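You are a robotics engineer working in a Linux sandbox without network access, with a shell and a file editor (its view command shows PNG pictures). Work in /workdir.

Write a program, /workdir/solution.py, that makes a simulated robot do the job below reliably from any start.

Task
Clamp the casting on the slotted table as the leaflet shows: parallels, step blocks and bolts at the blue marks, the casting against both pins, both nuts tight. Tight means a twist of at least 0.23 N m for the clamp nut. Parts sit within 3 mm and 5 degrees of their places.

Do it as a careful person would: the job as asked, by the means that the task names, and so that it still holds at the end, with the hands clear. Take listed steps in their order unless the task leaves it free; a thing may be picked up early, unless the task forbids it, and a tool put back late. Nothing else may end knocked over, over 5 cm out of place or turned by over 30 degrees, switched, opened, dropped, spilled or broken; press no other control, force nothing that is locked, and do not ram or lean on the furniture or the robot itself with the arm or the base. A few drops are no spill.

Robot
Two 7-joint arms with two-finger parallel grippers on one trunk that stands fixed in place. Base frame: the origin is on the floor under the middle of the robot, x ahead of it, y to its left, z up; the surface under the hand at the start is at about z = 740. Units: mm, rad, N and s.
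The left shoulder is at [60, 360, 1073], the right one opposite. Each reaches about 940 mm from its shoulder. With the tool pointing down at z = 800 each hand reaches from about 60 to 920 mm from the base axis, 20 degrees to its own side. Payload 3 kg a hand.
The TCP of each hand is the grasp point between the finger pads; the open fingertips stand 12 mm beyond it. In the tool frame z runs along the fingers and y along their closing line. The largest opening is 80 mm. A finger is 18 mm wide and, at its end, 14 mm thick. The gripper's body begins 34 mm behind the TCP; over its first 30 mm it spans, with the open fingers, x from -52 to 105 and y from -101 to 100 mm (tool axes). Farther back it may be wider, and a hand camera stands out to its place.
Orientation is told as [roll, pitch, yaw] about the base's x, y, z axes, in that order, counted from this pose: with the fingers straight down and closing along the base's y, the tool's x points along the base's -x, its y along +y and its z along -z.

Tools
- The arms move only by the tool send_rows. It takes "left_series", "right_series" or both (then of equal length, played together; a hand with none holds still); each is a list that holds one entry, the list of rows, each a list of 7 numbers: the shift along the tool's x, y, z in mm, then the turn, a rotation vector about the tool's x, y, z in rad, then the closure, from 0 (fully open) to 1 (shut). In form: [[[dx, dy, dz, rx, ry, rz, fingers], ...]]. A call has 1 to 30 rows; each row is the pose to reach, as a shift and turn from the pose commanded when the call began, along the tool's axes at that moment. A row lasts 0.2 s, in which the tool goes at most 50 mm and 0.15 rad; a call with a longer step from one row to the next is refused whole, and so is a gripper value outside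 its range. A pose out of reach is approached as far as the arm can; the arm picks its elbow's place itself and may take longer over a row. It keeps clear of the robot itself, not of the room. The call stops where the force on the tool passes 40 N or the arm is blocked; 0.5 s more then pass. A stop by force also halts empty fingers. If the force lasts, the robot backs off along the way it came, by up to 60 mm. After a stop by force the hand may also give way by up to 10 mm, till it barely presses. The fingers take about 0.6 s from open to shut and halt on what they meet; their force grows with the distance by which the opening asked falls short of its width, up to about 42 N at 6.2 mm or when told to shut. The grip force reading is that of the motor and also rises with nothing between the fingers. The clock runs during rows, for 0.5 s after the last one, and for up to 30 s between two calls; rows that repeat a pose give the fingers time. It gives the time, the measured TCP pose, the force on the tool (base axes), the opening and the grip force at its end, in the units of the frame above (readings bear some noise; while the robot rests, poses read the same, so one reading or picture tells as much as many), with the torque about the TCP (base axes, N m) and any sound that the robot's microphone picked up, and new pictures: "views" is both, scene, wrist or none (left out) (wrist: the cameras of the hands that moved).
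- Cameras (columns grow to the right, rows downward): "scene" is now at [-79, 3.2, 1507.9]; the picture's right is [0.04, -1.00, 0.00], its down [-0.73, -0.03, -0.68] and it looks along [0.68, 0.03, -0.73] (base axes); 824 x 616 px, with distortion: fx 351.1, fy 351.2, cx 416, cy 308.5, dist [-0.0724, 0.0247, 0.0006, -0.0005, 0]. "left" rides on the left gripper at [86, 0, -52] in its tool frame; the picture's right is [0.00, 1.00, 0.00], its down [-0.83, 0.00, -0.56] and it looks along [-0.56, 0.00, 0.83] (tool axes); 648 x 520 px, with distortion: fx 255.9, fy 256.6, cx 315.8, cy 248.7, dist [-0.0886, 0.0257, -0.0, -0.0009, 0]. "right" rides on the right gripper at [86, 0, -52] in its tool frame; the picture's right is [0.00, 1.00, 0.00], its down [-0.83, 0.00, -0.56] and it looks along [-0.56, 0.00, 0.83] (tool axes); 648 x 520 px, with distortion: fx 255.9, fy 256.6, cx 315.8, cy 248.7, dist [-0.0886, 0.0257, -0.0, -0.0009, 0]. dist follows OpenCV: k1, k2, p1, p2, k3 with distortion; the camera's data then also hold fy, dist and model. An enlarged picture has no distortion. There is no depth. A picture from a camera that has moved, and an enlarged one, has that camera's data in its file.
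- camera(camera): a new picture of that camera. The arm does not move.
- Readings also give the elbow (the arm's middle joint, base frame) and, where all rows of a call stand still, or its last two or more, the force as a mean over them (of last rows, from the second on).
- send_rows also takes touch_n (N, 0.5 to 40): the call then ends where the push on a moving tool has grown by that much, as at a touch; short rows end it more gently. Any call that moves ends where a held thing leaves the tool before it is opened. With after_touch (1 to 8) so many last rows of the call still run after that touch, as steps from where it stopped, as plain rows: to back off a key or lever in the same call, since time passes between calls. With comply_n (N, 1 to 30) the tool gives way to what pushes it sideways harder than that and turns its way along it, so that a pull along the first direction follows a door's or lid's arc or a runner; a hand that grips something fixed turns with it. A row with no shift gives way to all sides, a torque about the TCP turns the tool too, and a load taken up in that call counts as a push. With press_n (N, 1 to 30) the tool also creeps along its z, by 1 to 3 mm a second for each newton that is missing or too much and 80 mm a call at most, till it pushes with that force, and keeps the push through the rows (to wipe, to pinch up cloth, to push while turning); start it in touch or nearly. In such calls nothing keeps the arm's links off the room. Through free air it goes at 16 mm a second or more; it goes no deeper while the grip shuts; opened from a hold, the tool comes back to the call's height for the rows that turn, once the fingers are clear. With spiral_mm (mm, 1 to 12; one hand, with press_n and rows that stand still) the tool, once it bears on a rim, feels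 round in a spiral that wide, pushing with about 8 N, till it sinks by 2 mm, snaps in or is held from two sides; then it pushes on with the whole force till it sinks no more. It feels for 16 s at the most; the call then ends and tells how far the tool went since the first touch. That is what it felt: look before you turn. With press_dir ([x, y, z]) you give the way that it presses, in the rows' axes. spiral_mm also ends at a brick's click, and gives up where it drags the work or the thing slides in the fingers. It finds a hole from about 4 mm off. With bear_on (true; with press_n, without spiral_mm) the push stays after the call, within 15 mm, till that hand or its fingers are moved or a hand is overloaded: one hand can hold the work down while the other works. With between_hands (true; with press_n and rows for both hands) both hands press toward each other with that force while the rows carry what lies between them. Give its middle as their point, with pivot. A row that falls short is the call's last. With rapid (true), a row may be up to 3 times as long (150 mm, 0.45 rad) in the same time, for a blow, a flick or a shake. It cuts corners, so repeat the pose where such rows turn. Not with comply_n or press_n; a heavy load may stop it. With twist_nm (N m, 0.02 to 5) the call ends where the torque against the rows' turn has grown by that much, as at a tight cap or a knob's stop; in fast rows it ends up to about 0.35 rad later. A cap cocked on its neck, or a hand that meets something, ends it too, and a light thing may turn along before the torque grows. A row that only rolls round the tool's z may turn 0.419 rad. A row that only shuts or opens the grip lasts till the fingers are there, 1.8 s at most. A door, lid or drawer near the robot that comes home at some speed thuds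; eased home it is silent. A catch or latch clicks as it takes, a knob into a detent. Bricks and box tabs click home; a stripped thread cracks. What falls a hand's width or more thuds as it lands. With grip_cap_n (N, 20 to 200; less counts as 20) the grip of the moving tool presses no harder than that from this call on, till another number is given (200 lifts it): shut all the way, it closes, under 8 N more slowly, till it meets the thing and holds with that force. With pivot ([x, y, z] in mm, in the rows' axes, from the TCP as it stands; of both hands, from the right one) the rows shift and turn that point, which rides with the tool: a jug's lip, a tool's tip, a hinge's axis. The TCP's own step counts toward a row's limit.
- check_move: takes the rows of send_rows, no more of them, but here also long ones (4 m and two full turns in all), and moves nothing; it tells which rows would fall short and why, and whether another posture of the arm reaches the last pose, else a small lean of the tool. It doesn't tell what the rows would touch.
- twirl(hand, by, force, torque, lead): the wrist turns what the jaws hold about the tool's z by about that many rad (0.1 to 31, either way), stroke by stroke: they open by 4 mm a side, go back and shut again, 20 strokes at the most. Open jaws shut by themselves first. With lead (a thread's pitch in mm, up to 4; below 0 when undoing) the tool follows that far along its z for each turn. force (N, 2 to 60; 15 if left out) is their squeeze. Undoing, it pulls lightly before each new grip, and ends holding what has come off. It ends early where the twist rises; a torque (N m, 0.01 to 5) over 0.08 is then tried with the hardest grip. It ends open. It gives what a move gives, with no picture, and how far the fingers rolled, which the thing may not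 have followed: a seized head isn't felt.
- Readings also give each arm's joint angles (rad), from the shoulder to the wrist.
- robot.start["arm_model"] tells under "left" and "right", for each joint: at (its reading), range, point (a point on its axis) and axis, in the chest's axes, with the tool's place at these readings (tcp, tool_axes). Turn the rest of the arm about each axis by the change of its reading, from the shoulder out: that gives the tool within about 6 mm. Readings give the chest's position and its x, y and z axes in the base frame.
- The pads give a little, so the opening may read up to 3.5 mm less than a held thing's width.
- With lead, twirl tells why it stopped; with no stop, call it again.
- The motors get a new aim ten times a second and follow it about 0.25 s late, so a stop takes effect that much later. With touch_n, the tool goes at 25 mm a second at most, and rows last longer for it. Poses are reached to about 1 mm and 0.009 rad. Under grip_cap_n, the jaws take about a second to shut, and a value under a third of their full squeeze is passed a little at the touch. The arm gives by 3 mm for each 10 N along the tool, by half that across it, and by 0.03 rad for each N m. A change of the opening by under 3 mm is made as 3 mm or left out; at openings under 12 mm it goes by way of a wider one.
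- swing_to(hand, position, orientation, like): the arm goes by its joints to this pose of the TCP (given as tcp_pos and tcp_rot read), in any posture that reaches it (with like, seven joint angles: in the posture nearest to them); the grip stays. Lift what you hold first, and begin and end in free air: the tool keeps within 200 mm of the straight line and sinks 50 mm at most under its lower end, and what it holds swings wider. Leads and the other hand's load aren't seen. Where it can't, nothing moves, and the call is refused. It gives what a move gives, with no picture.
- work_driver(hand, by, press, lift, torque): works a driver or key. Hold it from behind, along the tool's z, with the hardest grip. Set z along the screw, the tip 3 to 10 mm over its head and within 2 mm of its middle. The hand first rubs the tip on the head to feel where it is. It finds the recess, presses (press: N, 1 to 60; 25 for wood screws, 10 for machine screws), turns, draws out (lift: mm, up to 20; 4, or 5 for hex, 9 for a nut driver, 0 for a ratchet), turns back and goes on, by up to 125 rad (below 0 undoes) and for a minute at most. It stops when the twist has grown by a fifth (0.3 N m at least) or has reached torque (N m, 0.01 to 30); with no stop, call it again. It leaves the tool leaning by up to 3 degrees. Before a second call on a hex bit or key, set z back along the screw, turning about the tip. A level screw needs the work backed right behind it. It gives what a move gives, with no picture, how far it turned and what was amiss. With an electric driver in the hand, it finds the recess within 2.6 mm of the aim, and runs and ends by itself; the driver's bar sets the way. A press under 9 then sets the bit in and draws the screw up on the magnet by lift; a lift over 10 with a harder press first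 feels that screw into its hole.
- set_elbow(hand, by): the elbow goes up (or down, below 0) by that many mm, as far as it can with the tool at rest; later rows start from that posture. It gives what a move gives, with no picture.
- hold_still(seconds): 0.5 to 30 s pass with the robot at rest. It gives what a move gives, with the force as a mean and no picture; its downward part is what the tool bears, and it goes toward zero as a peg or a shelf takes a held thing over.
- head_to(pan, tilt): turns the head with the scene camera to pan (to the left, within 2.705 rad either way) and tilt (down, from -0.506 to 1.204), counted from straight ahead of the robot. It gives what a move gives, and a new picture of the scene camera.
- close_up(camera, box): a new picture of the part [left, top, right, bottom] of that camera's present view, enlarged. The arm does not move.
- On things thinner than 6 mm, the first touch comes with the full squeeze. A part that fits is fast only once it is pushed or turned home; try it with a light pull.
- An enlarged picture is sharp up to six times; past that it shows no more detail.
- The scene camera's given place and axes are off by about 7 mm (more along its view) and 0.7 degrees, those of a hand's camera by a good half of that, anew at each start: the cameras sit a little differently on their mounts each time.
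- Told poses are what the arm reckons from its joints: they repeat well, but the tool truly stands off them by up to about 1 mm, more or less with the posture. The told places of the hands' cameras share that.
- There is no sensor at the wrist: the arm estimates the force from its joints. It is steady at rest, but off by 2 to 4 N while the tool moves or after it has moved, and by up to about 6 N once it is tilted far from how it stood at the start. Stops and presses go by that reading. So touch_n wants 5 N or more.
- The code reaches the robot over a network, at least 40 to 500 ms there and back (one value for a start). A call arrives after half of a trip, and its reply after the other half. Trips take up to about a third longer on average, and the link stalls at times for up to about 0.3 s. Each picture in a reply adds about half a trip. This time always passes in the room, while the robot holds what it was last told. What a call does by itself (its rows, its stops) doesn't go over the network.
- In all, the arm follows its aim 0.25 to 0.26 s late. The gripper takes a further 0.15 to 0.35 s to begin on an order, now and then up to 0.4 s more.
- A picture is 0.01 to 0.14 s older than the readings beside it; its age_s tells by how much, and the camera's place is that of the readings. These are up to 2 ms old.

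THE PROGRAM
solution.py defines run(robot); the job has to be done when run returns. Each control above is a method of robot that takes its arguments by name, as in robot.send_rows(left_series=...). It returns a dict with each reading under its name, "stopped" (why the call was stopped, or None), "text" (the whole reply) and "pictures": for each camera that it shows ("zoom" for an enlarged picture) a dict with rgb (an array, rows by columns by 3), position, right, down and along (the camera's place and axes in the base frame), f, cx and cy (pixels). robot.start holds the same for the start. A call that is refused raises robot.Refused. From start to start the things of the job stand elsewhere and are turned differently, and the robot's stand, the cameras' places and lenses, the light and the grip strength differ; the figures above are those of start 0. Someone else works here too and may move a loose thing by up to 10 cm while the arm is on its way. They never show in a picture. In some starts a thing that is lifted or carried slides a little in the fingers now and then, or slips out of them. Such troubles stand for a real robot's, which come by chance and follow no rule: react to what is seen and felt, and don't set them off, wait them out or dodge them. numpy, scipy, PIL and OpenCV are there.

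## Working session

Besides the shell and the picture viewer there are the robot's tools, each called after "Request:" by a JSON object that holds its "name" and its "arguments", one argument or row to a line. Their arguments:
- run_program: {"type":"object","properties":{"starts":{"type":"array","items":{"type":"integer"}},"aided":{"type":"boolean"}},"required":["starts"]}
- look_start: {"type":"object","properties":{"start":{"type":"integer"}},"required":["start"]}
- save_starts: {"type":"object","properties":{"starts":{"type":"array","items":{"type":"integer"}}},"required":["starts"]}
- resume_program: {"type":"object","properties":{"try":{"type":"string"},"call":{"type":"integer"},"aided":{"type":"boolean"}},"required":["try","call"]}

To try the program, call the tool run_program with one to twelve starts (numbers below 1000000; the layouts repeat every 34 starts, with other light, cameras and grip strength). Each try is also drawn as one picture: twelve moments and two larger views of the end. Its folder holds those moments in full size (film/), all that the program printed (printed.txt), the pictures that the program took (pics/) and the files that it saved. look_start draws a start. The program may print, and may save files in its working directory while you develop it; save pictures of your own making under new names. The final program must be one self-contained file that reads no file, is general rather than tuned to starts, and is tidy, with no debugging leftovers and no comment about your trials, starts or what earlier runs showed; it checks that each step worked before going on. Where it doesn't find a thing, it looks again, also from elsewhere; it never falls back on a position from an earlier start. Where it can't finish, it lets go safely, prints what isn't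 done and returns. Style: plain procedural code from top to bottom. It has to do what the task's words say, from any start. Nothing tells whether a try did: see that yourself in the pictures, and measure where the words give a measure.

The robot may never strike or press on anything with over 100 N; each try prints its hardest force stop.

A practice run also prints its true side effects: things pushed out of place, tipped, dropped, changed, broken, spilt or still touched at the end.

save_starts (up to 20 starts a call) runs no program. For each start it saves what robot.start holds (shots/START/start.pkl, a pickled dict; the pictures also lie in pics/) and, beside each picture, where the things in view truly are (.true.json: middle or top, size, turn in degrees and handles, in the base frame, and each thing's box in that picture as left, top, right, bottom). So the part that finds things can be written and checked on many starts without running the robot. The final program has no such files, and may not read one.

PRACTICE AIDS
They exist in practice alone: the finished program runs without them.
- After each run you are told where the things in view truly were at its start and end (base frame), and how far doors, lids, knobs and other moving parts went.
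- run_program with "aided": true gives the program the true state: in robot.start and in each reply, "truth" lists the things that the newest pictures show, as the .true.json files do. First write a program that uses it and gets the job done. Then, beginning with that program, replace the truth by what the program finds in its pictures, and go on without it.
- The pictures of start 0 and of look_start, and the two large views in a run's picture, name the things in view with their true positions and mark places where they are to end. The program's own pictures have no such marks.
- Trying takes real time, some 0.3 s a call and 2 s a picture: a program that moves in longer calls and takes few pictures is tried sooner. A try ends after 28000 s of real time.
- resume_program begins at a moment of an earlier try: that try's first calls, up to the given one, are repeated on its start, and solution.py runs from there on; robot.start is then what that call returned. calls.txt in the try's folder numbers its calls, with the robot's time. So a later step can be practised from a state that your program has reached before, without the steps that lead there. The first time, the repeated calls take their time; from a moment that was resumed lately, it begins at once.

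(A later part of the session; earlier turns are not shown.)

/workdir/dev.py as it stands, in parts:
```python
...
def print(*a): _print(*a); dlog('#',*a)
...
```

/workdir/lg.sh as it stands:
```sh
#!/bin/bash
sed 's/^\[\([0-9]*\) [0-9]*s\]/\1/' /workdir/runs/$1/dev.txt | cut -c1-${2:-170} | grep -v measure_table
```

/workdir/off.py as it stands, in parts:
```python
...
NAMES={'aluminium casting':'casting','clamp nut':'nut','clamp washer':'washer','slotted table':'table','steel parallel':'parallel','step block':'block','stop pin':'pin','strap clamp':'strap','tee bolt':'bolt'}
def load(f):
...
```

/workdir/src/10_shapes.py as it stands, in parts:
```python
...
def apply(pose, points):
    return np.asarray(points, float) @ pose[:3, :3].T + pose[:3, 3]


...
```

```bash
cd /workdir && for s in 14 0 9; do echo "== $s"; ./lg.sh 018_start$s 200 | grep -E "stroke|STEP .* nut|END|#|STOP|NOTE" | cut -c1-230; done
```

```text
== 14
516 ==== STEP left nut
555   stroke 170 twist 0.35 False rolled 170 tq -0.08 (27.5, 29.3) off [-0.7 -0.1  0.5]
561   stroke 170 twist 0.35 False rolled 170 tq -0.11 (27.0, 29.0) off [-0.6  0.   0.3]
567   stroke 170 twist 0.35 False rolled 170 tq -0.16 (27.2, 29.1) off [ 0.2  0.4 -0.4]
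574   stroke 170 twist 0.35 False rolled 170 tq -0.12 (27.5, 28.8) off [-0.2  0.4  0.5] bolt[-1.2 59.6 24.7]-4 strap[-0.9 68.6 47.7]1 nut[-1.6 60.5 71.7]23
580   stroke 170 twist 0.35 False rolled 170 tq 0.03 (26.9, 29.1) off [-0.2  1.3  0.3]
586   stroke 170 twist 0.35 False rolled 170 tq -0.1 (27.4, 28.6) off [1.1 0.3 0.1]
592   stroke 170 twist 0.35 False rolled 170 tq 0.01 (27.4, 29.0) off [-0.1 -0.6  0.1]
599   stroke 170 twist 0.35 False rolled 170 tq -0.12 (26.7, 28.3) off [-0.4 -0.2  0.1] bolt[-1.6 60.5 24.7]-4 strap[-0.9 68.6 47.7]1 nut[-1.2 59.6 68.7]66
605   stroke 170 twist 0.35 False rolled 170 tq -0.14 (27.4, 28.8) off [-0.3  0.2 -0.7]
611   stroke 170 twist 0.35 False rolled 170 tq -0.08 (27.2, 29.6) off [-0.3  0.9 -0.6]
615 STOP send_rows stopped in row 12 (left hand): the torque grew by the amount asked; the commanded pose is now the measured one
618   stroke 170 twist 0.35 True rolled 158 tq -0.08 (26.7, 29.0) off [ 0.4  0.  -0.5] bolt[-0.3 60.1 25.7]-5 strap[-0.9 68.6 47.7]-0 nut[-1.2 59.6 67.7]-71
622 STOP send_rows stopped in row 6 (left hand): the torque grew by the amount asked; the commanded pose is now the measured one
625   stroke 45 twist 0.35 True rolled 7 tq -0.24 (26.7, 29.2) off [-0.7 -0.1 -0.3] bolt[-0.3 60.1 25.7]-5 strap[-0.9 68.6 47.7]-0 nut[-1.2 59.6 67.7]-71
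629 STOP send_rows stopped in row 8 (left hand): the torque grew by the amount asked; the commanded pose is now the measured one
632   stroke 45 twist 0.35 True rolled 10 tq -0.11 (26.7, 29.6) off [-0.2  0.1  0.2] bolt[-1.2 59.6 25.7]-5 strap[-0.9 68.6 47.7]-0 nut[-1.2 59.6 67.7]-72
636 STOP send_rows stopped in row 7 (left hand): the torque grew by the amount asked; the commanded pose is now the measured one
639   stroke 45 twist 0.2 True rolled 7 tq -0.19 (26.7, 29.3) off [ 0.9  0.3 -0.8] bolt[-1.2 59.6 25.7]-5 strap[-0.9 68.6 47.7]-0 nut[-1.2 59.6 67.7]-72
643 STOP send_rows stopped in row 7 (left hand): the torque grew by the amount asked; the commanded pose is now the measured one
646   stroke 45 twist 0.3 True rolled 8 tq -0.2 (26.7, 29.2) off [0.7 0.1 0.7] bolt[-1.2 59.6 25.7]-5 strap[-0.9 68.6 47.7]-0 nut[-1.2 59.6 67.7]-72
650 STOP send_rows stopped in row 8 (left hand): the torque grew by the amount asked; the commanded pose is now the measured one
653   stroke 45 twist 0.45 True rolled 9 tq -0.05 (26.7, 28.7) off [ 0.2 -0.1 -0.2] bolt[-1.2 59.6 25.7]-5 strap[-0.9 68.6 47.7]-0 nut[-1.2 59.6 67.7]-73
661   stroke 45 twist 0.6 False rolled 45 tq 0.24 (27.0, 28.9) off [-0.2  0.6 -0.2] bolt[-1.2 59.6 25.7]-5 strap[-0.9 68.6 47.7]-0 nut[-1.2 59.6 67.7]-75
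669   stroke 45 twist 0.8 False rolled 45 tq 0.37 (26.9, 29.1) off [ 0.   0.3 -0.3] bolt[-1.2 59.6 25.7]-5 strap[-0.9 68.6 47.7]-1 nut[-1.2 59.6 67.7]-77
671 ==== STEP right nut
710   stroke 170 twist 0.35 False rolled 170 tq 0.23 (27.5, 29.0) off [-0.3 -0.3  0.2]
717   stroke 170 twist 0.35 False rolled 170 tq 0.32 (26.9, 29.1) off [-0.3 -0.5  0.5] bolt[  1.2 -60.4  24.7]-4 strap[  1.4 -70.2  47.7]-0 nut[  1.2 -60.4  72.7]-8
723   stroke 170 twist 0.35 False rolled 170 tq 0.23 (27.4, 28.7) off [ 0.6 -0.5  0.5]
729   stroke 170 twist 0.35 False rolled 170 tq 0.21 (27.5, 29.1) off [ 0.1  0.  -0.6]
735   stroke 170 twist 0.35 False rolled 170 tq 0.18 (26.7, 29.4) off [ 0.4 -0.2  1.5]
742   stroke 170 twist 0.35 False rolled 170 tq 0.3 (27.4, 28.6) off [0.  0.3 0.8] bolt[  0.8 -59.5  24.7]-4 strap[  1.4 -70.2  47.7]-0 nut[  0.8 -59.5  69.7]34
748   stroke 170 twist 0.35 False rolled 170 tq 0.26 (27.4, 29.3) off [-0.3 -0.3 -0.1]
754   stroke 170 twist 0.35 False rolled 170 tq 0.23 (26.7, 28.8) off [ 0.7 -0.4  0.9]
760   stroke 170 twist 0.35 False rolled 170 tq 0.19 (27.4, 29.2) off [ 0.   0.1 -0.3]
767   stroke 170 twist 0.35 False rolled 170 tq 0.17 (27.0, 29.3) off [-0.4 -0.7  0.7] bolt[  2.1 -59.9  24.7]-4 strap[  1.4 -70.2  47.7]-0 nut[  2.1 -59.9  67.7]77
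771 STOP send_rows stopped in row 12 (right hand): the torque grew by the amount asked; the commanded pose is now the measured one
774   stroke 170 twist 0.35 True rolled 151 tq 0.02 (26.7, 29.3) off [ 1.  -0.4 -0.5] bolt[  2.1 -59.9  25.7]-5 strap[  0.9 -69.3  47.7]-0 nut[  2.1 -59.9  67.7]-77
778 STOP send_rows stopped in row 3 (right hand): the torque grew by the amount asked; the commanded pose is now the measured one
781   stroke 45 twist 0.35 True rolled 2 tq 0.05 (26.7, 29.6) off [-0.2  0.   0.5] bolt[  2.1 -59.9  25.7]-4 strap[  0.9 -69.3  47.7]-0 nut[  2.1 -59.9  67.7]-77
785 STOP send_rows stopped in row 3 (right hand): the torque grew by the amount asked; the commanded pose is now the measured one
788   stroke 45 twist 0.35 True rolled 2 tq 0.17 (26.7, 28.9) off [ 0.5 -0.3  0.1] bolt[  2.1 -59.9  25.7]-4 strap[  0.9 -69.3  47.7]-0 nut[  2.1 -59.9  67.7]-78
792 STOP send_rows stopped in row 2 (right hand): the torque grew by the amount asked; the commanded pose is now the measured one
795   stroke 45 twist 0.2 True rolled 1 tq 0.12 (26.7, 28.6) off [-0.6  0.2 -0.2] bolt[  2.1 -59.9  25.7]-4 strap[  0.9 -69.3  47.7]-0 nut[  2.1 -59.9  67.7]-77
799 STOP send_rows stopped in row 3 (right hand): the torque grew by the amount asked; the commanded pose is now the measured one
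802   stroke 45 twist 0.3 True rolled 2 tq 0.18 (26.7, 29.0) off [-0.8  0.6 -0.3] bolt[  2.1 -59.9  25.7]-4 strap[  0.9 -69.3  47.7]-0 nut[  2.1 -59.9  67.7]-78
810   stroke 45 twist 0.45 False rolled 45 tq 0.51 (26.9, 29.1) off [-0.3 -0.6  0.5] bolt[  2.1 -59.9  25.7]-5 strap[  1.4 -70.2  47.7]-1 nut[  2.1 -59.9  67.7]-88
818   stroke 45 twist 0.6 False rolled 45 tq 0.51 (26.7, 29.0) off [-0.5 -0.7  0.1] bolt[  2.1 -59.9  25.7]-5 strap[  0.9 -69.3  47.7]-1 nut[  2.1 -59.9  67.7]-90
826   stroke 45 twist 0.8 False rolled 45 tq 0.37 (26.7, 28.8) off [-1.   0.2  0.1] bolt[  2.1 -59.9  25.7]-5 strap[  0.9 -69.3  47.7]-1 nut[  2.1 -59.9  67.7]-92
837 # The casting is clamped.
837 END 1370.1 cpu 78.06082746 MB 349
== 0
431 ==== STEP left nut
457 ==== STEP left nut
494   stroke 170 twist 0.35 False rolled 170 tq 0.06 (27.4, 41.8) off [ 0.6  1.4 -0.6]
500   stroke 170 twist 0.35 False rolled 170 tq -0.2 (27.0, 41.4) off [0.6 0.1 0.1]
506   stroke 170 twist 0.35 False rolled 170 tq 0.03 (26.8, 42.0) off [ 0.1 -0.8  0.1]
513   stroke 170 twist 0.35 False rolled 170 tq -0.05 (27.4, 42.4) off [-0.7  0.3  0.6] bolt[ 1.2 60.3 25. ]-5 strap[ 1.3 68.6 48. ]-0 nut[ 1.2 60.3 72. ]45
519   stroke 170 twist 0.35 False rolled 170 tq -0.09 (26.8, 42.4) off [-0.7 -0.4 -0.5]
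525   stroke 170 twist 0.35 False rolled 170 tq -0.07 (27.2, 41.7) off [ 0.2  1.  -0.8]
531   stroke 170 twist 0.35 False rolled 170 tq -0.01 (27.2, 41.9) off [ 0.1 -0.7  0.4]
538   stroke 170 twist 0.35 False rolled 170 tq 0.04 (26.6, 42.0) off [ 0.4 -0.2  0. ] bolt[ 1.2 60.3 25. ]-5 strap[ 1.3 68.6 48. ]-0 nut[ 1.2 60.3 69. ]88
544   stroke 170 twist 0.35 False rolled 170 tq 0.02 (27.2, 42.1) off [ 0.5 -0.1 -0.5]
550   stroke 170 twist 0.35 False rolled 170 tq 0.1 (27.2, 42.3) off [ 0.3 -0.8  0.8]
554 STOP send_rows stopped in row 11 (left hand): the torque grew by the amount asked; the commanded pose is now the measured one
557   stroke 170 twist 0.35 True rolled 133 tq -0.1 (26.6, 42.4) off [-0.1 -0.1  0.5] bolt[ 1.2 60.3 26. ]-6 strap[ 1.3 68.6 48. ]-1 nut[ 1.2 60.3 68. ]-23
561 STOP send_rows stopped in row 25 (left hand): the torque grew by the amount asked; the commanded pose is now the measured one
564   stroke 45 twist 0.35 True rolled 34 tq -0.22 (26.6, 42.4) off [ 0.4 -0.4 -0.6] bolt[ 1.2 60.3 26. ]-6 strap[ 1.3 68.6 48. ]-1 nut[ 1.2 60.3 68. ]-44
568 STOP send_rows stopped in row 5 (left hand): the torque grew by the amount asked; the commanded pose is now the measured one
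571   stroke 45 twist 0.35 True rolled 5 tq -0.22 (26.6, 42.4) off [ 0.4  0.4 -0.8] bolt[ 1.2 60.3 26. ]-6 strap[ 1.3 68.6 48. ]-1 nut[ 1.2 60.3 68. ]-45
575 STOP send_rows stopped in row 3 (left hand): the torque grew by the amount asked; the commanded pose is now the measured one
578   stroke 45 twist 0.2 True rolled 3 tq -0.27 (26.6, 42.4) off [ 0.2  0.2 -0.2] bolt[ 1.2 60.3 26. ]-6 strap[ 1.3 68.6 48. ]-1 nut[ 1.2 60.3 68. ]-45
582 STOP send_rows stopped in row 5 (left hand): the torque grew by the amount asked; the commanded pose is now the measured one
585   stroke 45 twist 0.3 True rolled 4 tq -0.17 (26.6, 42.0) off [ 0.4  0.3 -0.9] bolt[ 1.2 60.3 26. ]-6 strap[ 1.3 68.6 48. ]-1 nut[ 1.2 60.3 68. ]-44
589 STOP send_rows stopped in row 4 (left hand): the torque grew by the amount asked; the commanded pose is now the measured one
592   stroke 45 twist 0.45 True rolled 3 tq -0.26 (26.6, 41.4) off [-0.   0.4  0. ] bolt[ 1.2 60.3 26. ]-6 strap[ 1.5 69.5 48. ]-1 nut[ 1.2 60.3 68. ]-44
600   stroke 45 twist 0.6 False rolled 45 tq 0.07 (26.8, 42.0) off [-0.1  0.5  0.5] bolt[ 1.2 60.3 26. ]-6 strap[ 1.5 69.5 48. ]-1 nut[ 1.2 60.3 68. ]-61
608   stroke 45 twist 0.8 False rolled 45 tq -0.08 (27.0, 41.8) off [-0.3 -0.4  0.4] bolt[ 1.2 60.3 26. ]-6 strap[ 1.5 69.5 48. ]-2 nut[ 1.2 60.3 68. ]-64
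610 ==== STEP right nut
638 ==== STEP right nut
677   stroke 170 twist 0.35 False rolled 170 tq -0.11 (26.6, 42.5) off [-0.2  0.1 -0.3]
684   stroke 170 twist 0.35 False rolled 170 tq -0.16 (27.2, 41.8) off [ 0.3 -1.1 -0.5] bolt[ -1.1 -59.7  25. ]-5 strap[ -0.4 -69.2  48. ]-0 nut[ -1.1 -59.7  73. ]-178
690   stroke 170 twist 0.35 False rolled 170 tq -0.22 (27.4, 42.0) off [0.2 0.2 0.1]
696   stroke 170 twist 0.35 False rolled 170 tq -0.02 (26.6, 41.8) off [-0.3  0.6  0.6]
702   stroke 170 twist 0.35 False rolled 170 tq -0.04 (27.4, 42.3) off [0.6 0.1 0. ]
709   stroke 170 twist 0.35 False rolled 170 tq -0.04 (27.4, 42.3) off [ 0.8 -0.5  0.2] bolt[ -1.1 -59.7  25. ]-5 strap[ -0.4 -69.2  48. ]-0 nut[ -1.1 -59.7  70. ]-137
715   stroke 170 twist 0.35 False rolled 170 tq -0.11 (26.6, 42.3) off [-0.2  0.5 -0.4]
721   stroke 170 twist 0.35 False rolled 170 tq -0.09 (27.2, 42.0) off [-0.3 -0.3  0.4]
727   stroke 170 twist 0.35 False rolled 170 tq -0.08 (27.2, 42.1) off [ 0.7 -0.4  1.2]
734   stroke 170 twist 0.35 False rolled 170 tq -0.15 (26.6, 42.2) off [0.  0.1 0.1] bolt[  0.1 -59.   25. ]-1 strap[ -0.4 -69.2  48. ]-0 nut[  0.1 -59.   68. ]-92
740   stroke 170 twist 0.35 False rolled 170 tq 0.08 (26.6, 42.0) off [-0.6  0.7  1.1]
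744 STOP send_rows stopped in row 2 (right hand): the torque grew by the amount asked; the commanded pose is now the measured one
747   stroke 170 twist 0.35 True rolled 3 tq -0.22 (27.2, 42.5) off [-0.4  0.3  0.1] bolt[ -0.2 -60.   26. ]-6 strap[ -0.4 -69.2  48. ]-0 nut[ -0.2 -60.   68. ]117
751 STOP send_rows stopped in row 3 (right hand): the torque grew by the amount asked; the commanded pose is now the measured one
754   stroke 45 twist 0.35 True rolled 2 tq -0.34 (27.2, 41.9) off [-0.1 -0.  -0.8] bolt[ -0.2 -60.   26. ]-6 strap[ -0.4 -69.2  48. ]-0 nut[ -0.2 -60.   68. ]117
758 STOP send_rows stopped in row 3 (right hand): the torque grew by the amount asked; the commanded pose is now the measured one
761   stroke 45 twist 0.35 True rolled 3 tq -0.25 (27.2, 41.9) off [-0.4  0.5  0.2] bolt[ -0.2 -60.   26. ]-6 strap[ -0.4 -69.2  48. ]-0 nut[ -0.2 -60.   68. ]117
765 STOP send_rows stopped in row 2 (right hand): the torque grew by the amount asked; the commanded pose is now the measured one
768   stroke 45 twist 0.2 True rolled 1 tq -0.38 (27.2, 41.7) off [-0.1  0.1  0.7] bolt[ -0.2 -60.   26. ]-6 strap[ -0.4 -69.2  48. ]-0 nut[ -0.2 -60.   68. ]117
772 STOP send_rows stopped in row 3 (right hand): the torque grew by the amount asked; the commanded pose is now the measured one
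775   stroke 45 twist 0.3 True rolled 1 tq -0.22 (27.2, 41.6) off [ 0.8 -0.4  0. ] bolt[ -0.2 -60.   26. ]-6 strap[ -0.4 -69.2  48. ]-0 nut[ -0.2 -60.   68. ]117
779 STOP send_rows stopped in row 13 (right hand): the torque grew by the amount asked; the commanded pose is now the measured one
782   stroke 45 twist 0.45 True rolled 17 tq -0.12 (26.6, 42.0) off [-0.2  0.8  0.3] bolt[ -0.2 -60.   26. ]-6 strap[ -0.4 -69.2  48. ]-0 nut[ -0.2 -60.   68. ]116
786 STOP send_rows stopped in row 19 (right hand): the torque grew by the amount asked; the commanded pose is now the measured one
789   stroke 45 twist 0.6 True rolled 25 tq -0.33 (26.6, 41.8) off [-0.5  1.2  0.5] bolt[ -0.2 -60.   26. ]-6 strap[ -1.4 -68.9  48. ]-1 nut[ -0.2 -60.   68. ]109
797   stroke 45 twist 0.8 False rolled 45 tq 0.2 (27.2, 42.1) off [0.5 0.2 1. ] bolt[ -0.2 -60.   26. ]-6 strap[ -1.4 -68.9  48. ]-1 nut[ -0.2 -60.   68. ]99
808 # The casting is clamped.
808 END 1619.6 cpu 69.849350865 MB 339
== 9
459 ==== STEP left nut
497   stroke 170 twist 0.35 False rolled 170 tq -0.02 (27.0, 24.4) off [0.5 0.1 0.5]
503   stroke 170 twist 0.35 False rolled 170 tq -0.03 (27.3, 24.4) off [0.9 0.6 0.3]
509   stroke 170 twist 0.35 False rolled 170 tq 0.09 (27.6, 23.7) off [ 0.  -0.5  0.5]
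516   stroke 170 twist 0.35 False rolled 170 tq 0.04 (26.7, 24.2) off [ 0.6 -0.3  0.1] bolt[ 0.8 60.9 25.7]-4 strap[ 0.4 70.  48.7]-0 nut[ 0.8 60.9 72.7]60
522   stroke 170 twist 0.35 False rolled 170 tq 0.13 (27.6, 24.0) off [1.2 1.  0.2]
528   stroke 170 twist 0.35 False rolled 170 tq 0.02 (27.6, 24.8) off [ 0.5  0.7 -0.2]
534   stroke 170 twist 0.35 False rolled 170 tq 0.08 (26.7, 24.1) off [0.3 0.2 0.9]
541   stroke 170 twist 0.35 False rolled 170 tq 0.04 (27.6, 24.2) off [-0.6 -0.4  1. ] bolt[ 0.8 60.9 25.7]-4 strap[ 0.4 70.  48.7]-0 nut[ 0.8 60.9 69.7]101
547   stroke 170 twist 0.35 False rolled 170 tq -0.03 (27.3, 23.6) off [1.  0.8 0.1]
553   stroke 170 twist 0.35 False rolled 170 tq -0.01 (26.7, 24.3) off [ 0.5 -0.  -1. ]
559   stroke 170 twist 0.35 False rolled 170 tq 0.25 (27.0, 24.4) off [-0.5 -0.  -0.3]
566   stroke 170 twist 0.35 False rolled 170 tq -0.14 (26.7, 23.9) off [-0.8 -0.4  0.2] bolt[-1.3 60.1 26.7]-5 strap[ 0.4 70.  48.7]-0 nut[-1.3 60.1 68.7]-32
570 STOP send_rows stopped in row 10 (left hand): the torque grew by the amount asked; the commanded pose is now the measured one
573   stroke 170 twist 0.35 True rolled 116 tq 0.09 (27.0, 24.0) off [-0.7 -1.   0.5] bolt[-1.3 60.1 26.7]-5 strap[ 0.4 70.  48.7]-0 nut[-1.3 60.1 68.7]-33
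581   stroke 45 twist 0.35 False rolled 45 tq 0.16 (27.3, 24.1) off [0.5 0.1 0.8] bolt[-1.3 60.1 26.7]-5 strap[ 0.4 70.  48.7]-1 nut[-1.3 60.1 68.7]-34
587   stroke 170 twist 0.35 False rolled 170 tq -0.18 (27.0, 23.9) off [0.3 0.1 0.2]
591 STOP send_rows stopped in row 11 (left hand): the torque grew by the amount asked; the commanded pose is now the measured one
594   stroke 170 twist 0.35 True rolled 147 tq 0.03 (27.0, 24.0) off [ 0.   0.3 -0. ] bolt[-1.3 60.1 26.7]-5 strap[ 0.4 70.  48.7]-1 nut[-1.3 60.1 68.7]-35
602   stroke 45 twist 0.35 False rolled 45 tq 0.1 (27.3, 23.9) off [-0.1  0.9  0.1] bolt[-1.3 60.1 26.7]-5 strap[ 0.4 70.  48.7]-1 nut[-1.3 60.1 68.7]-36
606 STOP send_rows stopped in row 3 (left hand): the torque grew by the amount asked; the commanded pose is now the measured one
609   stroke 170 twist 0.35 True rolled 26 tq 0.21 (26.7, 24.0) off [ 0.1  0.3 -0. ] bolt[-1.3 60.1 26.7]-5 strap[ 0.4 70.  48.7]-1 nut[-1.3 60.1 68.7]-36
617   stroke 45 twist 0.35 False rolled 45 tq 0.01 (27.3, 23.7) off [ 0.5 -0.4  0.2] bolt[-1.3 60.1 26.7]-5 strap[ 0.4 70.  48.7]-1 nut[-1.3 60.1 68.7]-37
621 STOP send_rows stopped in row 3 (left hand): the torque grew by the amount asked; the commanded pose is now the measured one
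624   stroke 170 twist 0.35 True rolled 32 tq -0.01 (27.3, 23.8) off [-0.2 -0.  -0.1] bolt[-1.3 60.1 26.7]-5 strap[ 0.4 70.  48.7]-1 nut[-1.3 60.1 68.7]-37
632   stroke 45 twist 0.35 False rolled 45 tq 0.14 (27.6, 24.1) off [ 0.1  1.  -0.8] bolt[-1.3 60.1 26.7]-6 strap[ 0.4 70.  48.7]-2 nut[-1.3 60.1 68.7]-38
636 STOP send_rows stopped in row 2 (left hand): the torque grew by the amount asked; the commanded pose is now the measured one
639   stroke 170 twist 0.35 True rolled 5 tq 0.2 (27.3, 24.2) off [-0.4  0.2 -0. ] bolt[-1.3 60.1 26.7]-5 strap[ 0.4 70.  48.7]-2 nut[-1.3 60.1 68.7]-38
647   stroke 45 twist 0.35 False rolled 45 tq 0.13 (27.3, 23.8) off [0.8 1.4 0.3] bolt[-1.3 60.1 26.7]-6 strap[ 0.4 70.  48.7]-2 nut[-1.3 60.1 68.7]-39
654   stroke 170 twist 0.35 False rolled 170 tq -0.03 (27.3, 23.4) off [-0.6 -0.2  0.4] bolt[-1.3 60.1 26.7]-6 strap[ 0.4 70.  48.7]-2 nut[-1.3 60.1 68.7]-39
660   stroke 170 twist 0.35 False rolled 170 tq -0.01 (27.3, 24.1) off [0.  0.1 0.6]
664 STOP send_rows stopped in row 2 (left hand): the torque grew by the amount asked; the commanded pose is now the measured one
667   stroke 45 twist 0.2 True rolled 0 tq 0.02 (26.7, 23.8) off [0.4 0.2 0.4] bolt[-1.3 60.1 26.7]-5 strap[ 0.4 70.  48.7]-2 nut[-1.3 60.1 68.7]-39
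671 STOP send_rows stopped in row 3 (left hand): the torque grew by the amount asked; the commanded pose is now the measured one
674   stroke 45 twist 0.3 True rolled 1 tq 0.0 (26.7, 24.2) off [-0.3  0.1 -0. ] bolt[-1.3 60.1 26.7]-5 strap[ 0.4 70.  48.7]-2 nut[-1.3 60.1 68.7]-39
682   stroke 45 twist 0.45 False rolled 45 tq 0.04 (27.6, 23.9) off [-0.5 -0.2 -0. ] bolt[-1.3 60.1 26.7]-6 strap[ 0.4 70.  48.7]-2 nut[-1.3 60.1 68.7]-40
690   stroke 45 twist 0.6 False rolled 45 tq 0.09 (27.6, 23.5) off [-1.2  0.5  0.5] bolt[-1.3 60.1 26.7]-6 strap[ 0.4 70.  48.7]-3 nut[-1.3 60.1 68.7]-41
698   stroke 45 twist 0.8 False rolled 45 tq 0.22 (27.6, 24.0) off [ 0.3  0.8 -0.1] bolt[-1.3 60.1 26.7]-6 strap[ 0.4 70.  48.7]-3 nut[-1.3 60.1 68.7]-42
700 ==== STEP right nut
737   stroke 170 twist 0.35 False rolled 170 tq 0.21 (26.7, 24.2) off [ 0.5 -0.2  0. ]
744   stroke 170 twist 0.35 False rolled 170 tq 0.06 (27.6, 23.8) off [-0.4  0.4 -0.1] bolt[  0.7 -59.4  25.7]-4 strap[  0.1 -68.4  48.7]1 nut[  0.7 -59.4  73.7]-59
748 STOP send_rows stopped in row 3 (right hand): the torque grew by the amount asked; the commanded pose is now the measured one
751   stroke 170 twist 0.35 True rolled 28 tq -0.03 (27.3, 24.1) off [-0.6  0.4 -0.2] bolt[  0.7 -59.4  25.7]-1 strap[  0.1 -68.4  48.7]1 nut[  0.7 -59.4  73.7]-86
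759   stroke 45 twist 0.35 False rolled 45 tq 0.13 (27.0, 24.1) off [-0.4  0.4  0.1] bolt[ -0.3 -59.4  25.7]-5 strap[  0.1 -68.4  48.7]1 nut[ -0.3 -59.4  73.7]-126
765   stroke 170 twist 0.35 False rolled 170 tq 0.13 (27.6, 24.0) off [ 0.3 -0.2  0.2]
772   stroke 170 twist 0.35 False rolled 170 tq 0.03 (26.7, 24.3) off [ 0.  -0.2  0.4] bolt[  0.7 -59.4  25.7]-5 strap[  0.1 -68.4  48.7]1 nut[  0.7 -59.4  71.7]-101
778   stroke 170 twist 0.35 False rolled 170 tq 0.1 (27.6, 23.8) off [0.4 0.2 0.1]
784   stroke 170 twist 0.35 False rolled 170 tq 0.08 (27.3, 24.0) off [-0.4  0.   0.6]
790   stroke 170 twist 0.35 False rolled 170 tq 0.03 (26.7, 24.3) off [0.  0.2 0.2]
797   stroke 170 twist 0.35 False rolled 170 tq 0.2 (27.3, 24.1) off [ 0.1  0.9 -0.1] bolt[ -0.3 -59.4  25.7]-4 strap[  0.1 -68.4  48.7]2 nut[ -0.3 -59.4  68.7]-59
803   stroke 170 twist 0.35 False rolled 170 tq 0.17 (27.3, 24.5) off [-0.2  0.9  0. ]
809   stroke 170 twist 0.35 False rolled 170 tq 0.14 (27.0, 24.4) off [ 0.1 -0.3  0.1]
815   stroke 170 twist 0.35 False rolled 170 tq 0.11 (27.0, 24.3) off [ 0.   0.2 -0.1]
822   stroke 170 twist 0.35 False rolled 170 tq 0.34 (27.0, 23.9) off [0.2 0.8 0.3] bolt[ -0.3 -59.4  26.7]-5 strap[  0.1 -68.4  48.7]1 nut[ -0.3 -59.4  68.7]-126
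828   stroke 170 twist 0.35 False rolled 170 tq 0.33 (27.0, 24.0) off [-0.3  0.  -0.8]
832 STOP send_rows stopped in row 9 (right hand): the torque grew by the amount asked; the commanded pose is now the measured one
835   stroke 170 twist 0.35 True rolled 112 tq 0.14 (27.0, 24.2) off [ 0.   0.3 -0.9] bolt[ -0.3 -59.4  26.7]-5 strap[  0.1 -68.4  48.7]1 nut[ -0.3 -59.4  68.7]-127
839 STOP send_rows stopped in row 16 (right hand): the torque grew by the amount asked; the commanded pose is now the measured one
842   stroke 45 twist 0.35 True rolled 20 tq 0.01 (27.0, 23.5) off [0.3 0.1 0.9] bolt[ -0.3 -59.4  26.7]-5 strap[  0.1 -68.4  48.7]1 nut[ -0.3 -59.4  68.7]-127
846 STOP send_rows stopped in row 17 (right hand): the torque grew by the amount asked; the commanded pose is now the measured one
849   stroke 45 twist 0.35 True rolled 22 tq 0.24 (27.0, 23.3) off [0.3 0.4 1.1] bolt[ -0.3 -59.4  26.7]-5 strap[ -0.9 -68.3  48.7]1 nut[ -0.3 -59.4  68.7]-128
853 STOP send_rows stopped in row 15 (right hand): the torque grew by the amount asked; the commanded pose is now the measured one
856   stroke 45 twist 0.2 True rolled 19 tq -0.05 (26.7, 24.3) off [0.2 1.3 1. ] bolt[ -0.3 -59.4  26.7]-5 strap[ -0.9 -68.3  48.7]1 nut[ -0.3 -59.4  68.7]-128
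860 STOP send_rows stopped in row 13 (right hand): the torque grew by the amount asked; the commanded pose is now the measured one
863   stroke 45 twist 0.3 True rolled 17 tq -0.04 (26.7, 23.6) off [0.  0.5 0.2] bolt[ -0.3 -59.4  26.7]-5 strap[ -0.9 -68.3  48.7]1 nut[ -0.3 -59.4  68.7]-128
871   stroke 45 twist 0.45 False rolled 45 tq -0.03 (27.0, 24.3) off [-0.2  1.3  0.3] bolt[ -0.3 -59.4  26.7]-5 strap[ -0.9 -68.3  48.7]1 nut[ -0.3 -59.4  68.7]-129
879   stroke 45 twist 0.6 False rolled 45 tq 0.06 (27.0, 23.6) off [0.4 0.4 0.3] bolt[ -0.3 -59.4  26.7]-5 strap[ -0.9 -68.3  48.7]1 nut[ -0.3 -59.4  68.7]-129
887   stroke 45 twist 0.8 False rolled 45 tq 0.07 (27.0, 23.9) off [-0.1  0.7  0.9] bolt[ -0.3 -59.4  26.7]-5 strap[ -0.9 -68.3  48.7]1 nut[ -0.3 -59.4  68.7]-129
898 # Not done: the left nut may not be tight.
898 END 1765.4 cpu 70.296323621 MB 342
```

View /workdir/runs/018_start14/film.png

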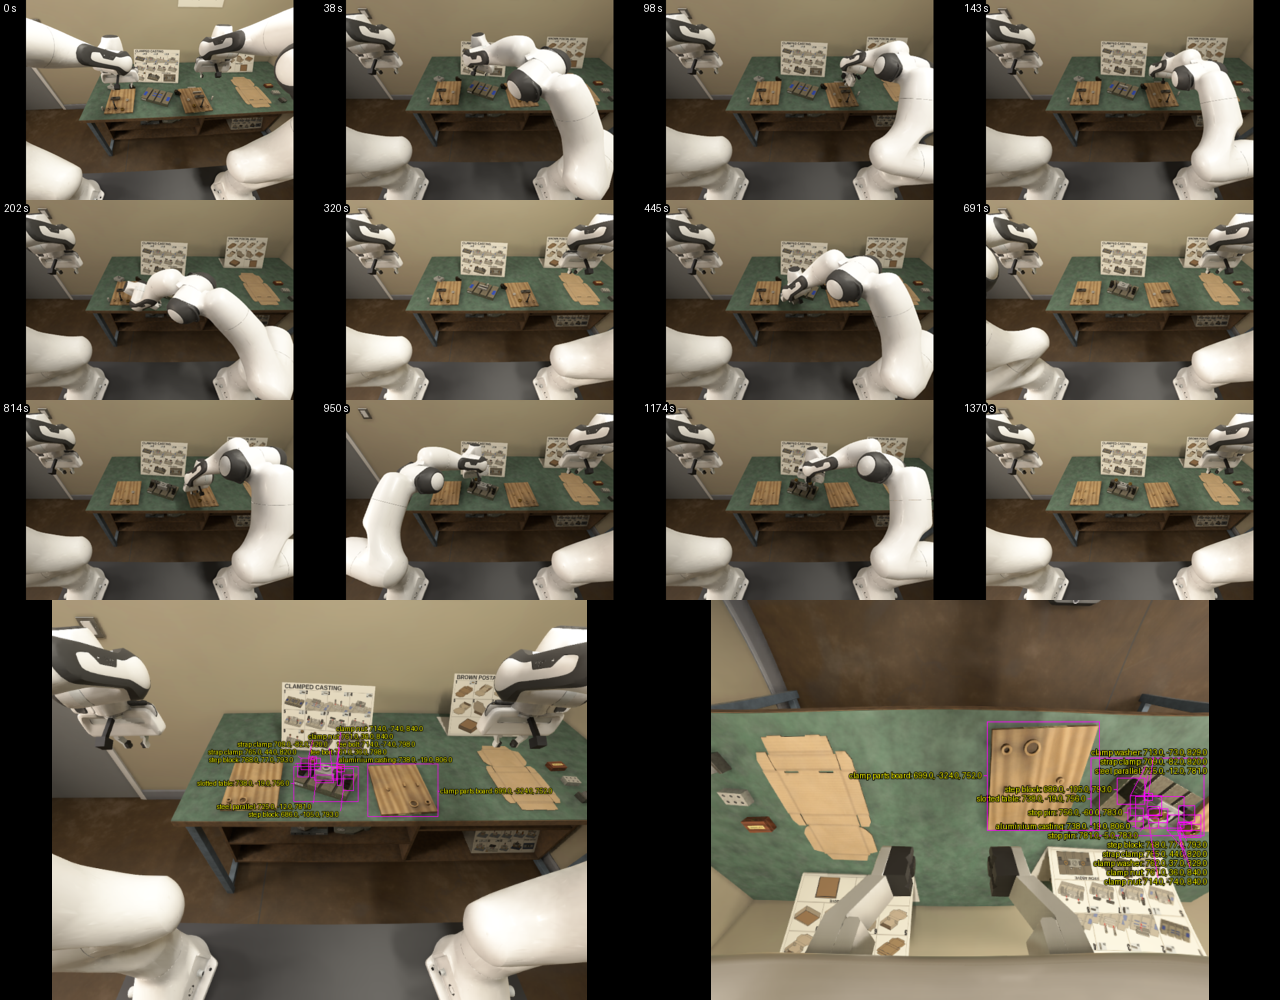

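```bash
cd /workdir && for s in 14 0 9; do echo "== $s"; ./lg.sh 018_start$s 200 | grep -E "sits|inspect|survey|on table" | sed 's/  */ /g' | cut -c1-120; done; grep -h "stroke\|twirl" runs/01[0-7]*/dev.txt | head -5 | cut -c1-300
```

```text
== 14
28 == survey [ 722.1 -318.7 742.3] 0
34 == survey [722.1 281.3 742.3] 0
70 sits v19 back parallel True 0.87 [0.2 0.6 0.1] 0.3 true [-0.4 0.7 0. ] 0 tilt 0
157 sits v32 front parallel True 0.90 [-0.2 1. 0.1] 0.1 true [-0.4 1.1 0. ] 0 tilt 180
186 sits v37 right pin True 0.81 [ 0.6 0.1 -0. ] 0.0 true [ 0.1 -0.1 0. ] 21 tilt 0
215 sits v42 left pin True 0.82 [ 0.6 -0. -0. ] 0.0 true [-0.3 -0.1 0. ] -5 tilt 0
274 sits v51 casting True 0.76 [ 1.4 -0.3 -0.2] 0.2 true [ 1.3 -0.5 -0.6] 0 tilt 0
311 sits v56 left bolt True 0.85 [-0. 0. 0.] 0.1 true [-0.4 0. 0.5] -3 tilt 0
313 sits v57 left bolt True 0.82 [-0.1 -0.1 0. ] 0.1 true [-0.4 0. 0.5] -3 tilt 0
347 sits v62 right bolt True 0.78 [-0.2 0.7 -0. ] 0.1 true [-0.5 -0.4 0.5] -1 tilt 0
349 sits v63 right bolt True 0.76 [-0.2 0.7 -0. ] 0.2 true [-0.5 -0.4 0.5] -1 tilt 0
377 sits v68 right step block True 0.87 [-0.2 -0.2 -0.1] 0.1 true [-0.5 -0.7 0. ] -1 tilt 0
403 sits v73 left step block True 0.91 [0.5 0.3 0. ] 0.3 true [0.4 0.9 0. ] 0 tilt 0
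432 sits v78 left strap True 0.87 [-0.8 0.1 0. ] 0.1 true [-1. -0.5 -0.5] 0 tilt 0
461 sits v83 right strap True 0.81 [-1.3 -1.1 0.1] 0.2 true [-1.8 -0.8 -0.5] 0 tilt 0
488 sits v88 right washer True 0.75 [0.2 0.4 0.1] 0.1 true [-0.9 0.5 -0.5] 32 tilt 0
516 sits v93 left washer True 0.81 [0.6 0.4 0.1] 0.1 true [-0.4 0. -0.5] 14 tilt 0
671 sits v98 left nut True 0.85 [-0.7 0. 0. ] 0.1 true [-1.4 -0.4 -0. ] 12 tilt 0
828 sits v103 right nut True 0.83 [0.4 0.1 0. ] 0.1 true [ 0.4 -0. -0. ] -3 tilt 0
828 == inspect
834 sits v104 right step block True 0.82 [-0.1 -0.4 -0.1] 0.3 true [-0.5 -0.7 0. ] -1 tilt 0
834 sits v104 right strap True 0.81 [-0.2 -0.9 -0.1] 2.3 true [-0.9 -0.3 -0.5] -2 tilt 0
834 sits v104 right nut True 0.77 [0.9 0. 0. ] 0.0 true [ 0.4 -0. -0. ] -3 tilt 0
834 sits v104 left step block True 0.83 [ 2.3 0.4 -0.1] 1.2 true [0.4 0.9 0. ] -1 tilt 0
834 sits v104 left strap True 0.78 [-0.4 -0.5 -0. ] 1.5 true [-1. -0.5 -0.5] -2 tilt 0
834 sits v104 casting True 0.83 [ 1.1 -0.2 -0.2] 0.3 true [ 0. 0. -0.6] 0 tilt 0
834 sits v104 left nut True 0.79 [-0.1 -0. -0.1] 0.1 true [-1.4 -0.4 -0. ] 13 tilt 0
== 0
28 == survey [ 639.5 -226.8 742. ] 0
34 == survey [639.5 373.2 742. ] 0
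69 sits v19 back parallel True 0.89 [-0.7 -0.2 0. ] 0.7 true [ 0. -0.5 0. ] 0 tilt 0
97 sits v24 front parallel True 0.93 [-0.4 -0.3 0.1] 0.6 true [-0.3 -0.5 0. ] 0 tilt 0
126 sits v29 right pin True 0.85 [ 0.6 -0. -0. ] 0.0 true [ 0.7 -0.1 0. ] 35 tilt 0
155 sits v34 left pin True 0.81 [ 0.3 -0.1 0. ] 0.1 true [ 0.2 -0.1 0. ] 8 tilt 0
186 sits v39 casting True 0.77 [ 0.9 -0.1 0. ] 0.4 true [ 1.9 -0.5 -0.6] 0 tilt 0
221 sits v44 left bolt True 0.80 [ 0.3 -0.3 -0. ] 0.1 true [1.7 0.4 0.5] 0 tilt 0
223 sits v45 left bolt True 0.80 [ 0.3 -0.2 -0. ] 0.1 true [1.7 0.4 0.5] 0 tilt 0
259 sits v50 right bolt True 0.86 [-0.2 0.6 0. ] 0.3 true [-0.4 0.3 0.5] 0 tilt 0
261 sits v51 right bolt True 0.86 [-0.1 0.6 -0. ] 0.4 true [-0.4 0.3 0.5] 0 tilt 0
289 sits v56 right step block True 0.90 [-0.5 0.8 0. ] 0.8 true [-0.3 0. 0. ] 0 tilt 0
317 sits v61 left step block True 0.89 [-0.4 0.2 -0.1] 0.2 true [0.8 0.7 0. ] 0 tilt 0
347 sits v66 left strap True 0.84 [ 0.4 -0.2 0. ] 0.1 true [ 1.9 0.6 -0.5] 0 tilt 0
376 sits v71 right strap True 0.84 [ 0. -0.6 0. ] 0.7 true [ 0.3 -0.1 -0.5] 0 tilt 0
404 sits v76 right washer True 0.81 [-0.9 0.5 0.1] 0.0 true [-1.4 0.6 -0.5] 1 tilt 0
431 sits v81 left washer True 0.72 [ 0.8 -0.2 0.1] 0.0 true [ 1.7 0.4 -0.5] -42 tilt 0
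610 sits v90 left nut True 0.82 [ 1.1 -0.1 -0. ] 0.0 true [ 1.7 0.4 -0. ] 26 tilt 0
799 sits v99 right nut True 0.86 [0.1 0.2 0.1] 0.1 true [ 0.5 0.1 -0. ] 9 tilt 0
799 == inspect
805 sits v100 right step block True 0.87 [-0.4 0.2 -0. ] 0.2 true [-0.3 0. 0. ] 0 tilt 0
805 sits v100 right strap True 0.86 [-0.3 -0.6 -0.1] 1.1 true [-0.7 0.1 -0.5] -1 tilt 0
805 sits v100 right nut True 0.82 [ 0.5 0. -0. ] 0.0 true [ 0.5 0.1 -0. ] 9 tilt 0
805 sits v100 left step block True 0.82 [ 0.5 0.9 -0. ] 0.2 true [1. 1.6 0. ] 0 tilt 0
805 sits v100 left strap True 0.87 [ 1.5 -0.1 0. ] 1.6 true [ 1.9 0.6 -0.5] -2 tilt 0
805 sits v100 casting True 0.82 [ 0.6 0.5 -0.3] 0.1 true [ 1.2 0.7 -0.6] 0 tilt 0
805 sits v100 left nut True 0.86 [ 1.1 -0.3 -0. ] 0.1 true [ 1.7 0.4 -0. ] 28 tilt 0
== 9
28 == survey [ 670.8 -387.8 741.3] 0
34 == survey [670.8 212.2 741.3] 0
70 sits v19 back parallel True 0.88 [0.2 0.9 0. ] 0.2 true [0.8 0.7 0. ] -1 tilt 0
98 sits v24 front parallel True 0.88 [ 0.1 -0.7 0.1] 0.1 true [ 0.2 -0.8 0. ] 0 tilt 0
127 sits v29 right pin True 0.85 [ 0.6 0. -0. ] 0.0 true [ 0.4 -1. 0. ] 19 tilt 0
156 sits v34 left pin True 0.82 [ 0.6 0. -0. ] 0.0 true [ 0.7 -0.8 0. ] 37 tilt 0
188 sits v39 casting True 0.83 [ 1.4 -0.5 -0.1] 0.5 true [ 2. -0.2 -0.6] 0 tilt 0
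222 sits v44 left bolt True 0.77 [-0.1 0.4 -0. ] 0.0 true [ 1.2 -0.9 0.5] -1 tilt 0
224 sits v45 left bolt True 0.79 [-0. 0.5 -0. ] 0.0 true [ 1.2 -0.9 0.5] -1 tilt 0
260 sits v50 right bolt True 0.79 [ 0.1 -0.4 0. ] 0.2 true [-0.3 -1.2 0.5] -1 tilt 0
262 sits v51 right bolt True 0.78 [ 0.5 -0.2 -0. ] 0.1 true [-0.3 -1.2 0.5] -1 tilt 0
317 sits v60 right step block True 0.89 [-0.1 -0.4 -0.2] 0.5 true [-0.7 -0.3 0. ] -1 tilt 0
345 sits v65 left step block True 0.90 [-0.1 -0.2 -0. ] 0.7 true [ 0.5 -0.6 0. ] -1 tilt 0
375 sits v70 left strap True 0.85 [-0. 0.3 0.1] 0.2 true [ 1. 0.2 -0.5] 0 tilt 0
404 sits v75 right strap True 0.84 [ 0.2 -0.3 0. ] 0.2 true [-0.1 -1.3 -0.5] -1 tilt 0
431 sits v80 right washer True 0.74 [ 0.4 -0.4 0.1] 0.0 true [-0.3 -1.2 -0.5] 5 tilt 0
459 sits v85 left washer True 0.79 [ 0.4 -0.5 0.1] 0.1 true [ 1.2 -0.9 -0.5] -31 tilt 0
700 sits v90 left nut True 0.85 [-1.3 -0.1 0. ] 0.0 true [-1.9 -0.7 -0. ] -42 tilt 0
889 sits v95 right nut True 0.84 [-1.1 0.2 0.1] 0.0 true [-0.2 -0.1 -0. ] -39 tilt 0
889 == inspect
895 sits v96 right strap True 0.83 [-1.5 0.4 0. ] 0.5 true [-0.8 -0.1 -0.5] 1 tilt 0
895 sits v96 right nut True 0.79 [-1. 0.1 -0. ] 0.0 true [-0.2 -0.1 -0. ] -39 tilt 0
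895 sits v96 right step block True 0.84 [-0.3 -0.4 -0.1] 0.2 true [ 1. -0.5 0. ] 0 tilt 0
895 sits v96 left strap True 0.82 [-0.3 0.3 -0. ] 3.0 true [-0.2 0.2 -0.5] -3 tilt 0
895 sits v96 left step block True 0.79 [ 0.3 -0.2 -0. ] 1.5 true [-0.1 0.1 0. ] 0 tilt 0
895 sits v96 casting True 0.81 [-0.1 0.8 -0.2] 0.2 true [ 0. 0. -0.6] 1 tilt 0
895 sits v96 left nut True 0.78 [-0.9 -0.1 -0.1] 0.0 true [-1.9 -0.7 -0. ] -40 tilt 0
[526 696s] # TWIRL None ['stopped', 'text', 'time', 'fingers rolled', 'strokes', 'truth', 'pictures'] th: 37.3
strokes: 7 [-0.9  1.6  3.4]
[527 786s] # TWIRL None ['stopped', 'text', 'time', 'fingers rolled', 'strokes', 'truth', 'pictures'] h: 37.3
strokes: 6 [-1.4  2.2  0.4]
[528 890s] # TWIRL None ['stopped', 'text', 'time', 'fingers rolled', 'strokes', 'truth', 'pictures'] dth: 37.3
```

```bash
cd /workdir && cat > t17.py <<'EOF'
from off import *
for r in sorted(sum([glob.glob(f'runs/{r}*') for r in sys.argv[1:]],[])):
    last=None; print(r)
    for f in sorted(glob.glob(r+'/d*.pkl')):
        d=pickle.load(open(f,'rb')); T=d['state']['table']; tr=d['views'][-1]['truth']
        o={}
        for t in tr:
            if NAMES.get(t['name']) in ('casting','pin','table'):
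                c=apply(inv(T),t['centre'])
                if norm(c[:2])<60: o[NAMES[t['name']]+('L' if c[1]>10 else 'R' if c[1]<-10 else '')]=(tuple(t['centre']),c[0].round(1),t['yaw'] if 'pin' not in t['name'] else '',t['tilt'])
        if 'casting' in o and len(o)==4:
            if o!=last: print('  ',f[-13:],d.get('step',''),{k:(float(v[1]),v[2],v[3]) for k,v in sorted(o.items())})
            last=o
EOF
python3 t17.py 018
```

```text
runs/018_start0
   d038_hold.pkl  {'casting': (0.7, -76.0, 1), 'pinL': (32.7, '', 0), 'pinR': (33.1, '', 0), 'table': (-0.6, -76.0, 0)}
   d039_sits.pkl casting {'casting': (1.4, -76.0, 0), 'pinL': (33.9, '', 2), 'pinR': (33.1, '', 2), 'table': (-0.6, -76.0, 0)}
   d044_sits.pkl left bolt {'casting': (0.4, -76.0, 0), 'pinL': (33.9, '', 2), 'pinR': (33.1, '', 2), 'table': (-0.6, -76.0, 0)}
   d061_sits.pkl left step block {'casting': (0.4, -76.0, 0), 'pinL': (33.9, '', 1), 'pinR': (33.1, '', 2), 'table': (-0.6, -76.0, 0)}
   d066_sits.pkl left strap {'casting': (0.4, -76.0, 0), 'pinL': (33.9, '', 2), 'pinR': (33.1, '', 1), 'table': (-0.6, -76.0, 0)}
   d071_sits.pkl right strap {'casting': (0.4, -76.0, 0), 'pinL': (33.9, '', 1), 'pinR': (33.1, '', 1), 'table': (-0.6, -76.0, 0)}
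   d090_sits.pkl left nut {'casting': (-0.6, -76.0, 0), 'pinL': (33.7, '', 0), 'pinR': (33.1, '', 0), 'table': (-0.6, -76.0, 0)}
   d099_sits.pkl right nut {'casting': (0.7, -76.0, 0), 'pinL': (33.7, '', 0), 'pinR': (33.1, '', 0), 'table': (-0.6, -76.0, 0)}
   d101_sits.pkl left nut {'casting': (0.9, -76.0, 0), 'pinL': (34.0, '', 0), 'pinR': (33.4, '', 0), 'table': (-0.3, -76.0, 0)}
runs/018_start14
   d050_hold.pkl  {'casting': (0.4, 66.0, 1), 'pinL': (33.2, '', 0), 'pinR': (34.4, '', 0), 'table': (0.9, -114.0, 0)}
   d051_sits.pkl casting {'casting': (2.2, 66.0, 0), 'pinL': (34.1, '', 3), 'pinR': (35.3, '', 3), 'table': (0.9, -114.0, 0)}
   d062_sits.pkl right bolt {'casting': (2.2, 66.0, 0), 'pinL': (34.1, '', 3), 'pinR': (35.3, '', 2), 'table': (0.9, -114.0, 0)}
   d068_sits.pkl right step block {'casting': (2.2, 66.0, 0), 'pinL': (34.1, '', 3), 'pinR': (34.4, '', 2), 'table': (0.9, -114.0, 0)}
   d073_sits.pkl left step block {'casting': (2.2, 66.0, 0), 'pinL': (34.1, '', 2), 'pinR': (34.4, '', 2), 'table': (0.9, -114.0, 0)}
   d098_sits.pkl left nut {'casting': (0.9, 66.0, 0), 'pinL': (33.2, '', 0), 'pinR': (34.4, '', 0), 'table': (0.9, -114.0, 0)}
   d103_sits.pkl right nut {'casting': (0.9, 66.0, 0), 'pinL': (34.1, '', 0), 'pinR': (34.4, '', 0), 'table': (0.9, -114.0, 0)}
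   d105_sits.pkl left nut {'casting': (1.2, 66.0, 0), 'pinL': (34.4, '', 0), 'pinR': (34.7, '', 0), 'table': (1.2, -114.0, 0)}
runs/018_start9
   d038_hold.pkl  {'casting': (1.1, -86.0, 0), 'pinL': (33.6, '', 0), 'pinR': (34.0, '', 0), 'table': (0.2, -85.0, 0)}
   d039_sits.pkl casting {'casting': (2.2, -85.0, 0), 'pinL': (34.6, '', 2), 'pinR': (35.0, '', 3), 'table': (0.2, -85.0, 0)}
   d050_sits.pkl right bolt {'casting': (2.2, -85.0, 0), 'pinL': (34.6, '', 2), 'pinR': (35.0, '', 2), 'table': (0.2, -85.0, 0)}
   d065_sits.pkl left step block {'casting': (1.2, -85.0, 0), 'pinL': (34.6, '', 2), 'pinR': (35.0, '', 2), 'table': (0.2, -85.0, 0)}
   d070_sits.pkl left strap {'casting': (1.2, -85.0, 0), 'pinL': (34.6, '', 2), 'pinR': (34.0, '', 2), 'table': (0.2, -85.0, 0)}
   d085_sits.pkl left washer {'casting': (1.2, -85.0, 0), 'pinL': (34.6, '', 1), 'pinR': (34.0, '', 2), 'table': (0.2, -85.0, 0)}
   d090_sits.pkl left nut {'casting': (0.2, -85.0, 0), 'pinL': (33.6, '', 0), 'pinR': (34.0, '', 0), 'table': (0.2, -86.0, 0)}
   d097_sits.pkl left nut {'casting': (0.6, -85.0, 0), 'pinL': (33.8, '', 0), 'pinR': (34.4, '', 0), 'table': (0.6, -86.0, 0)}
```

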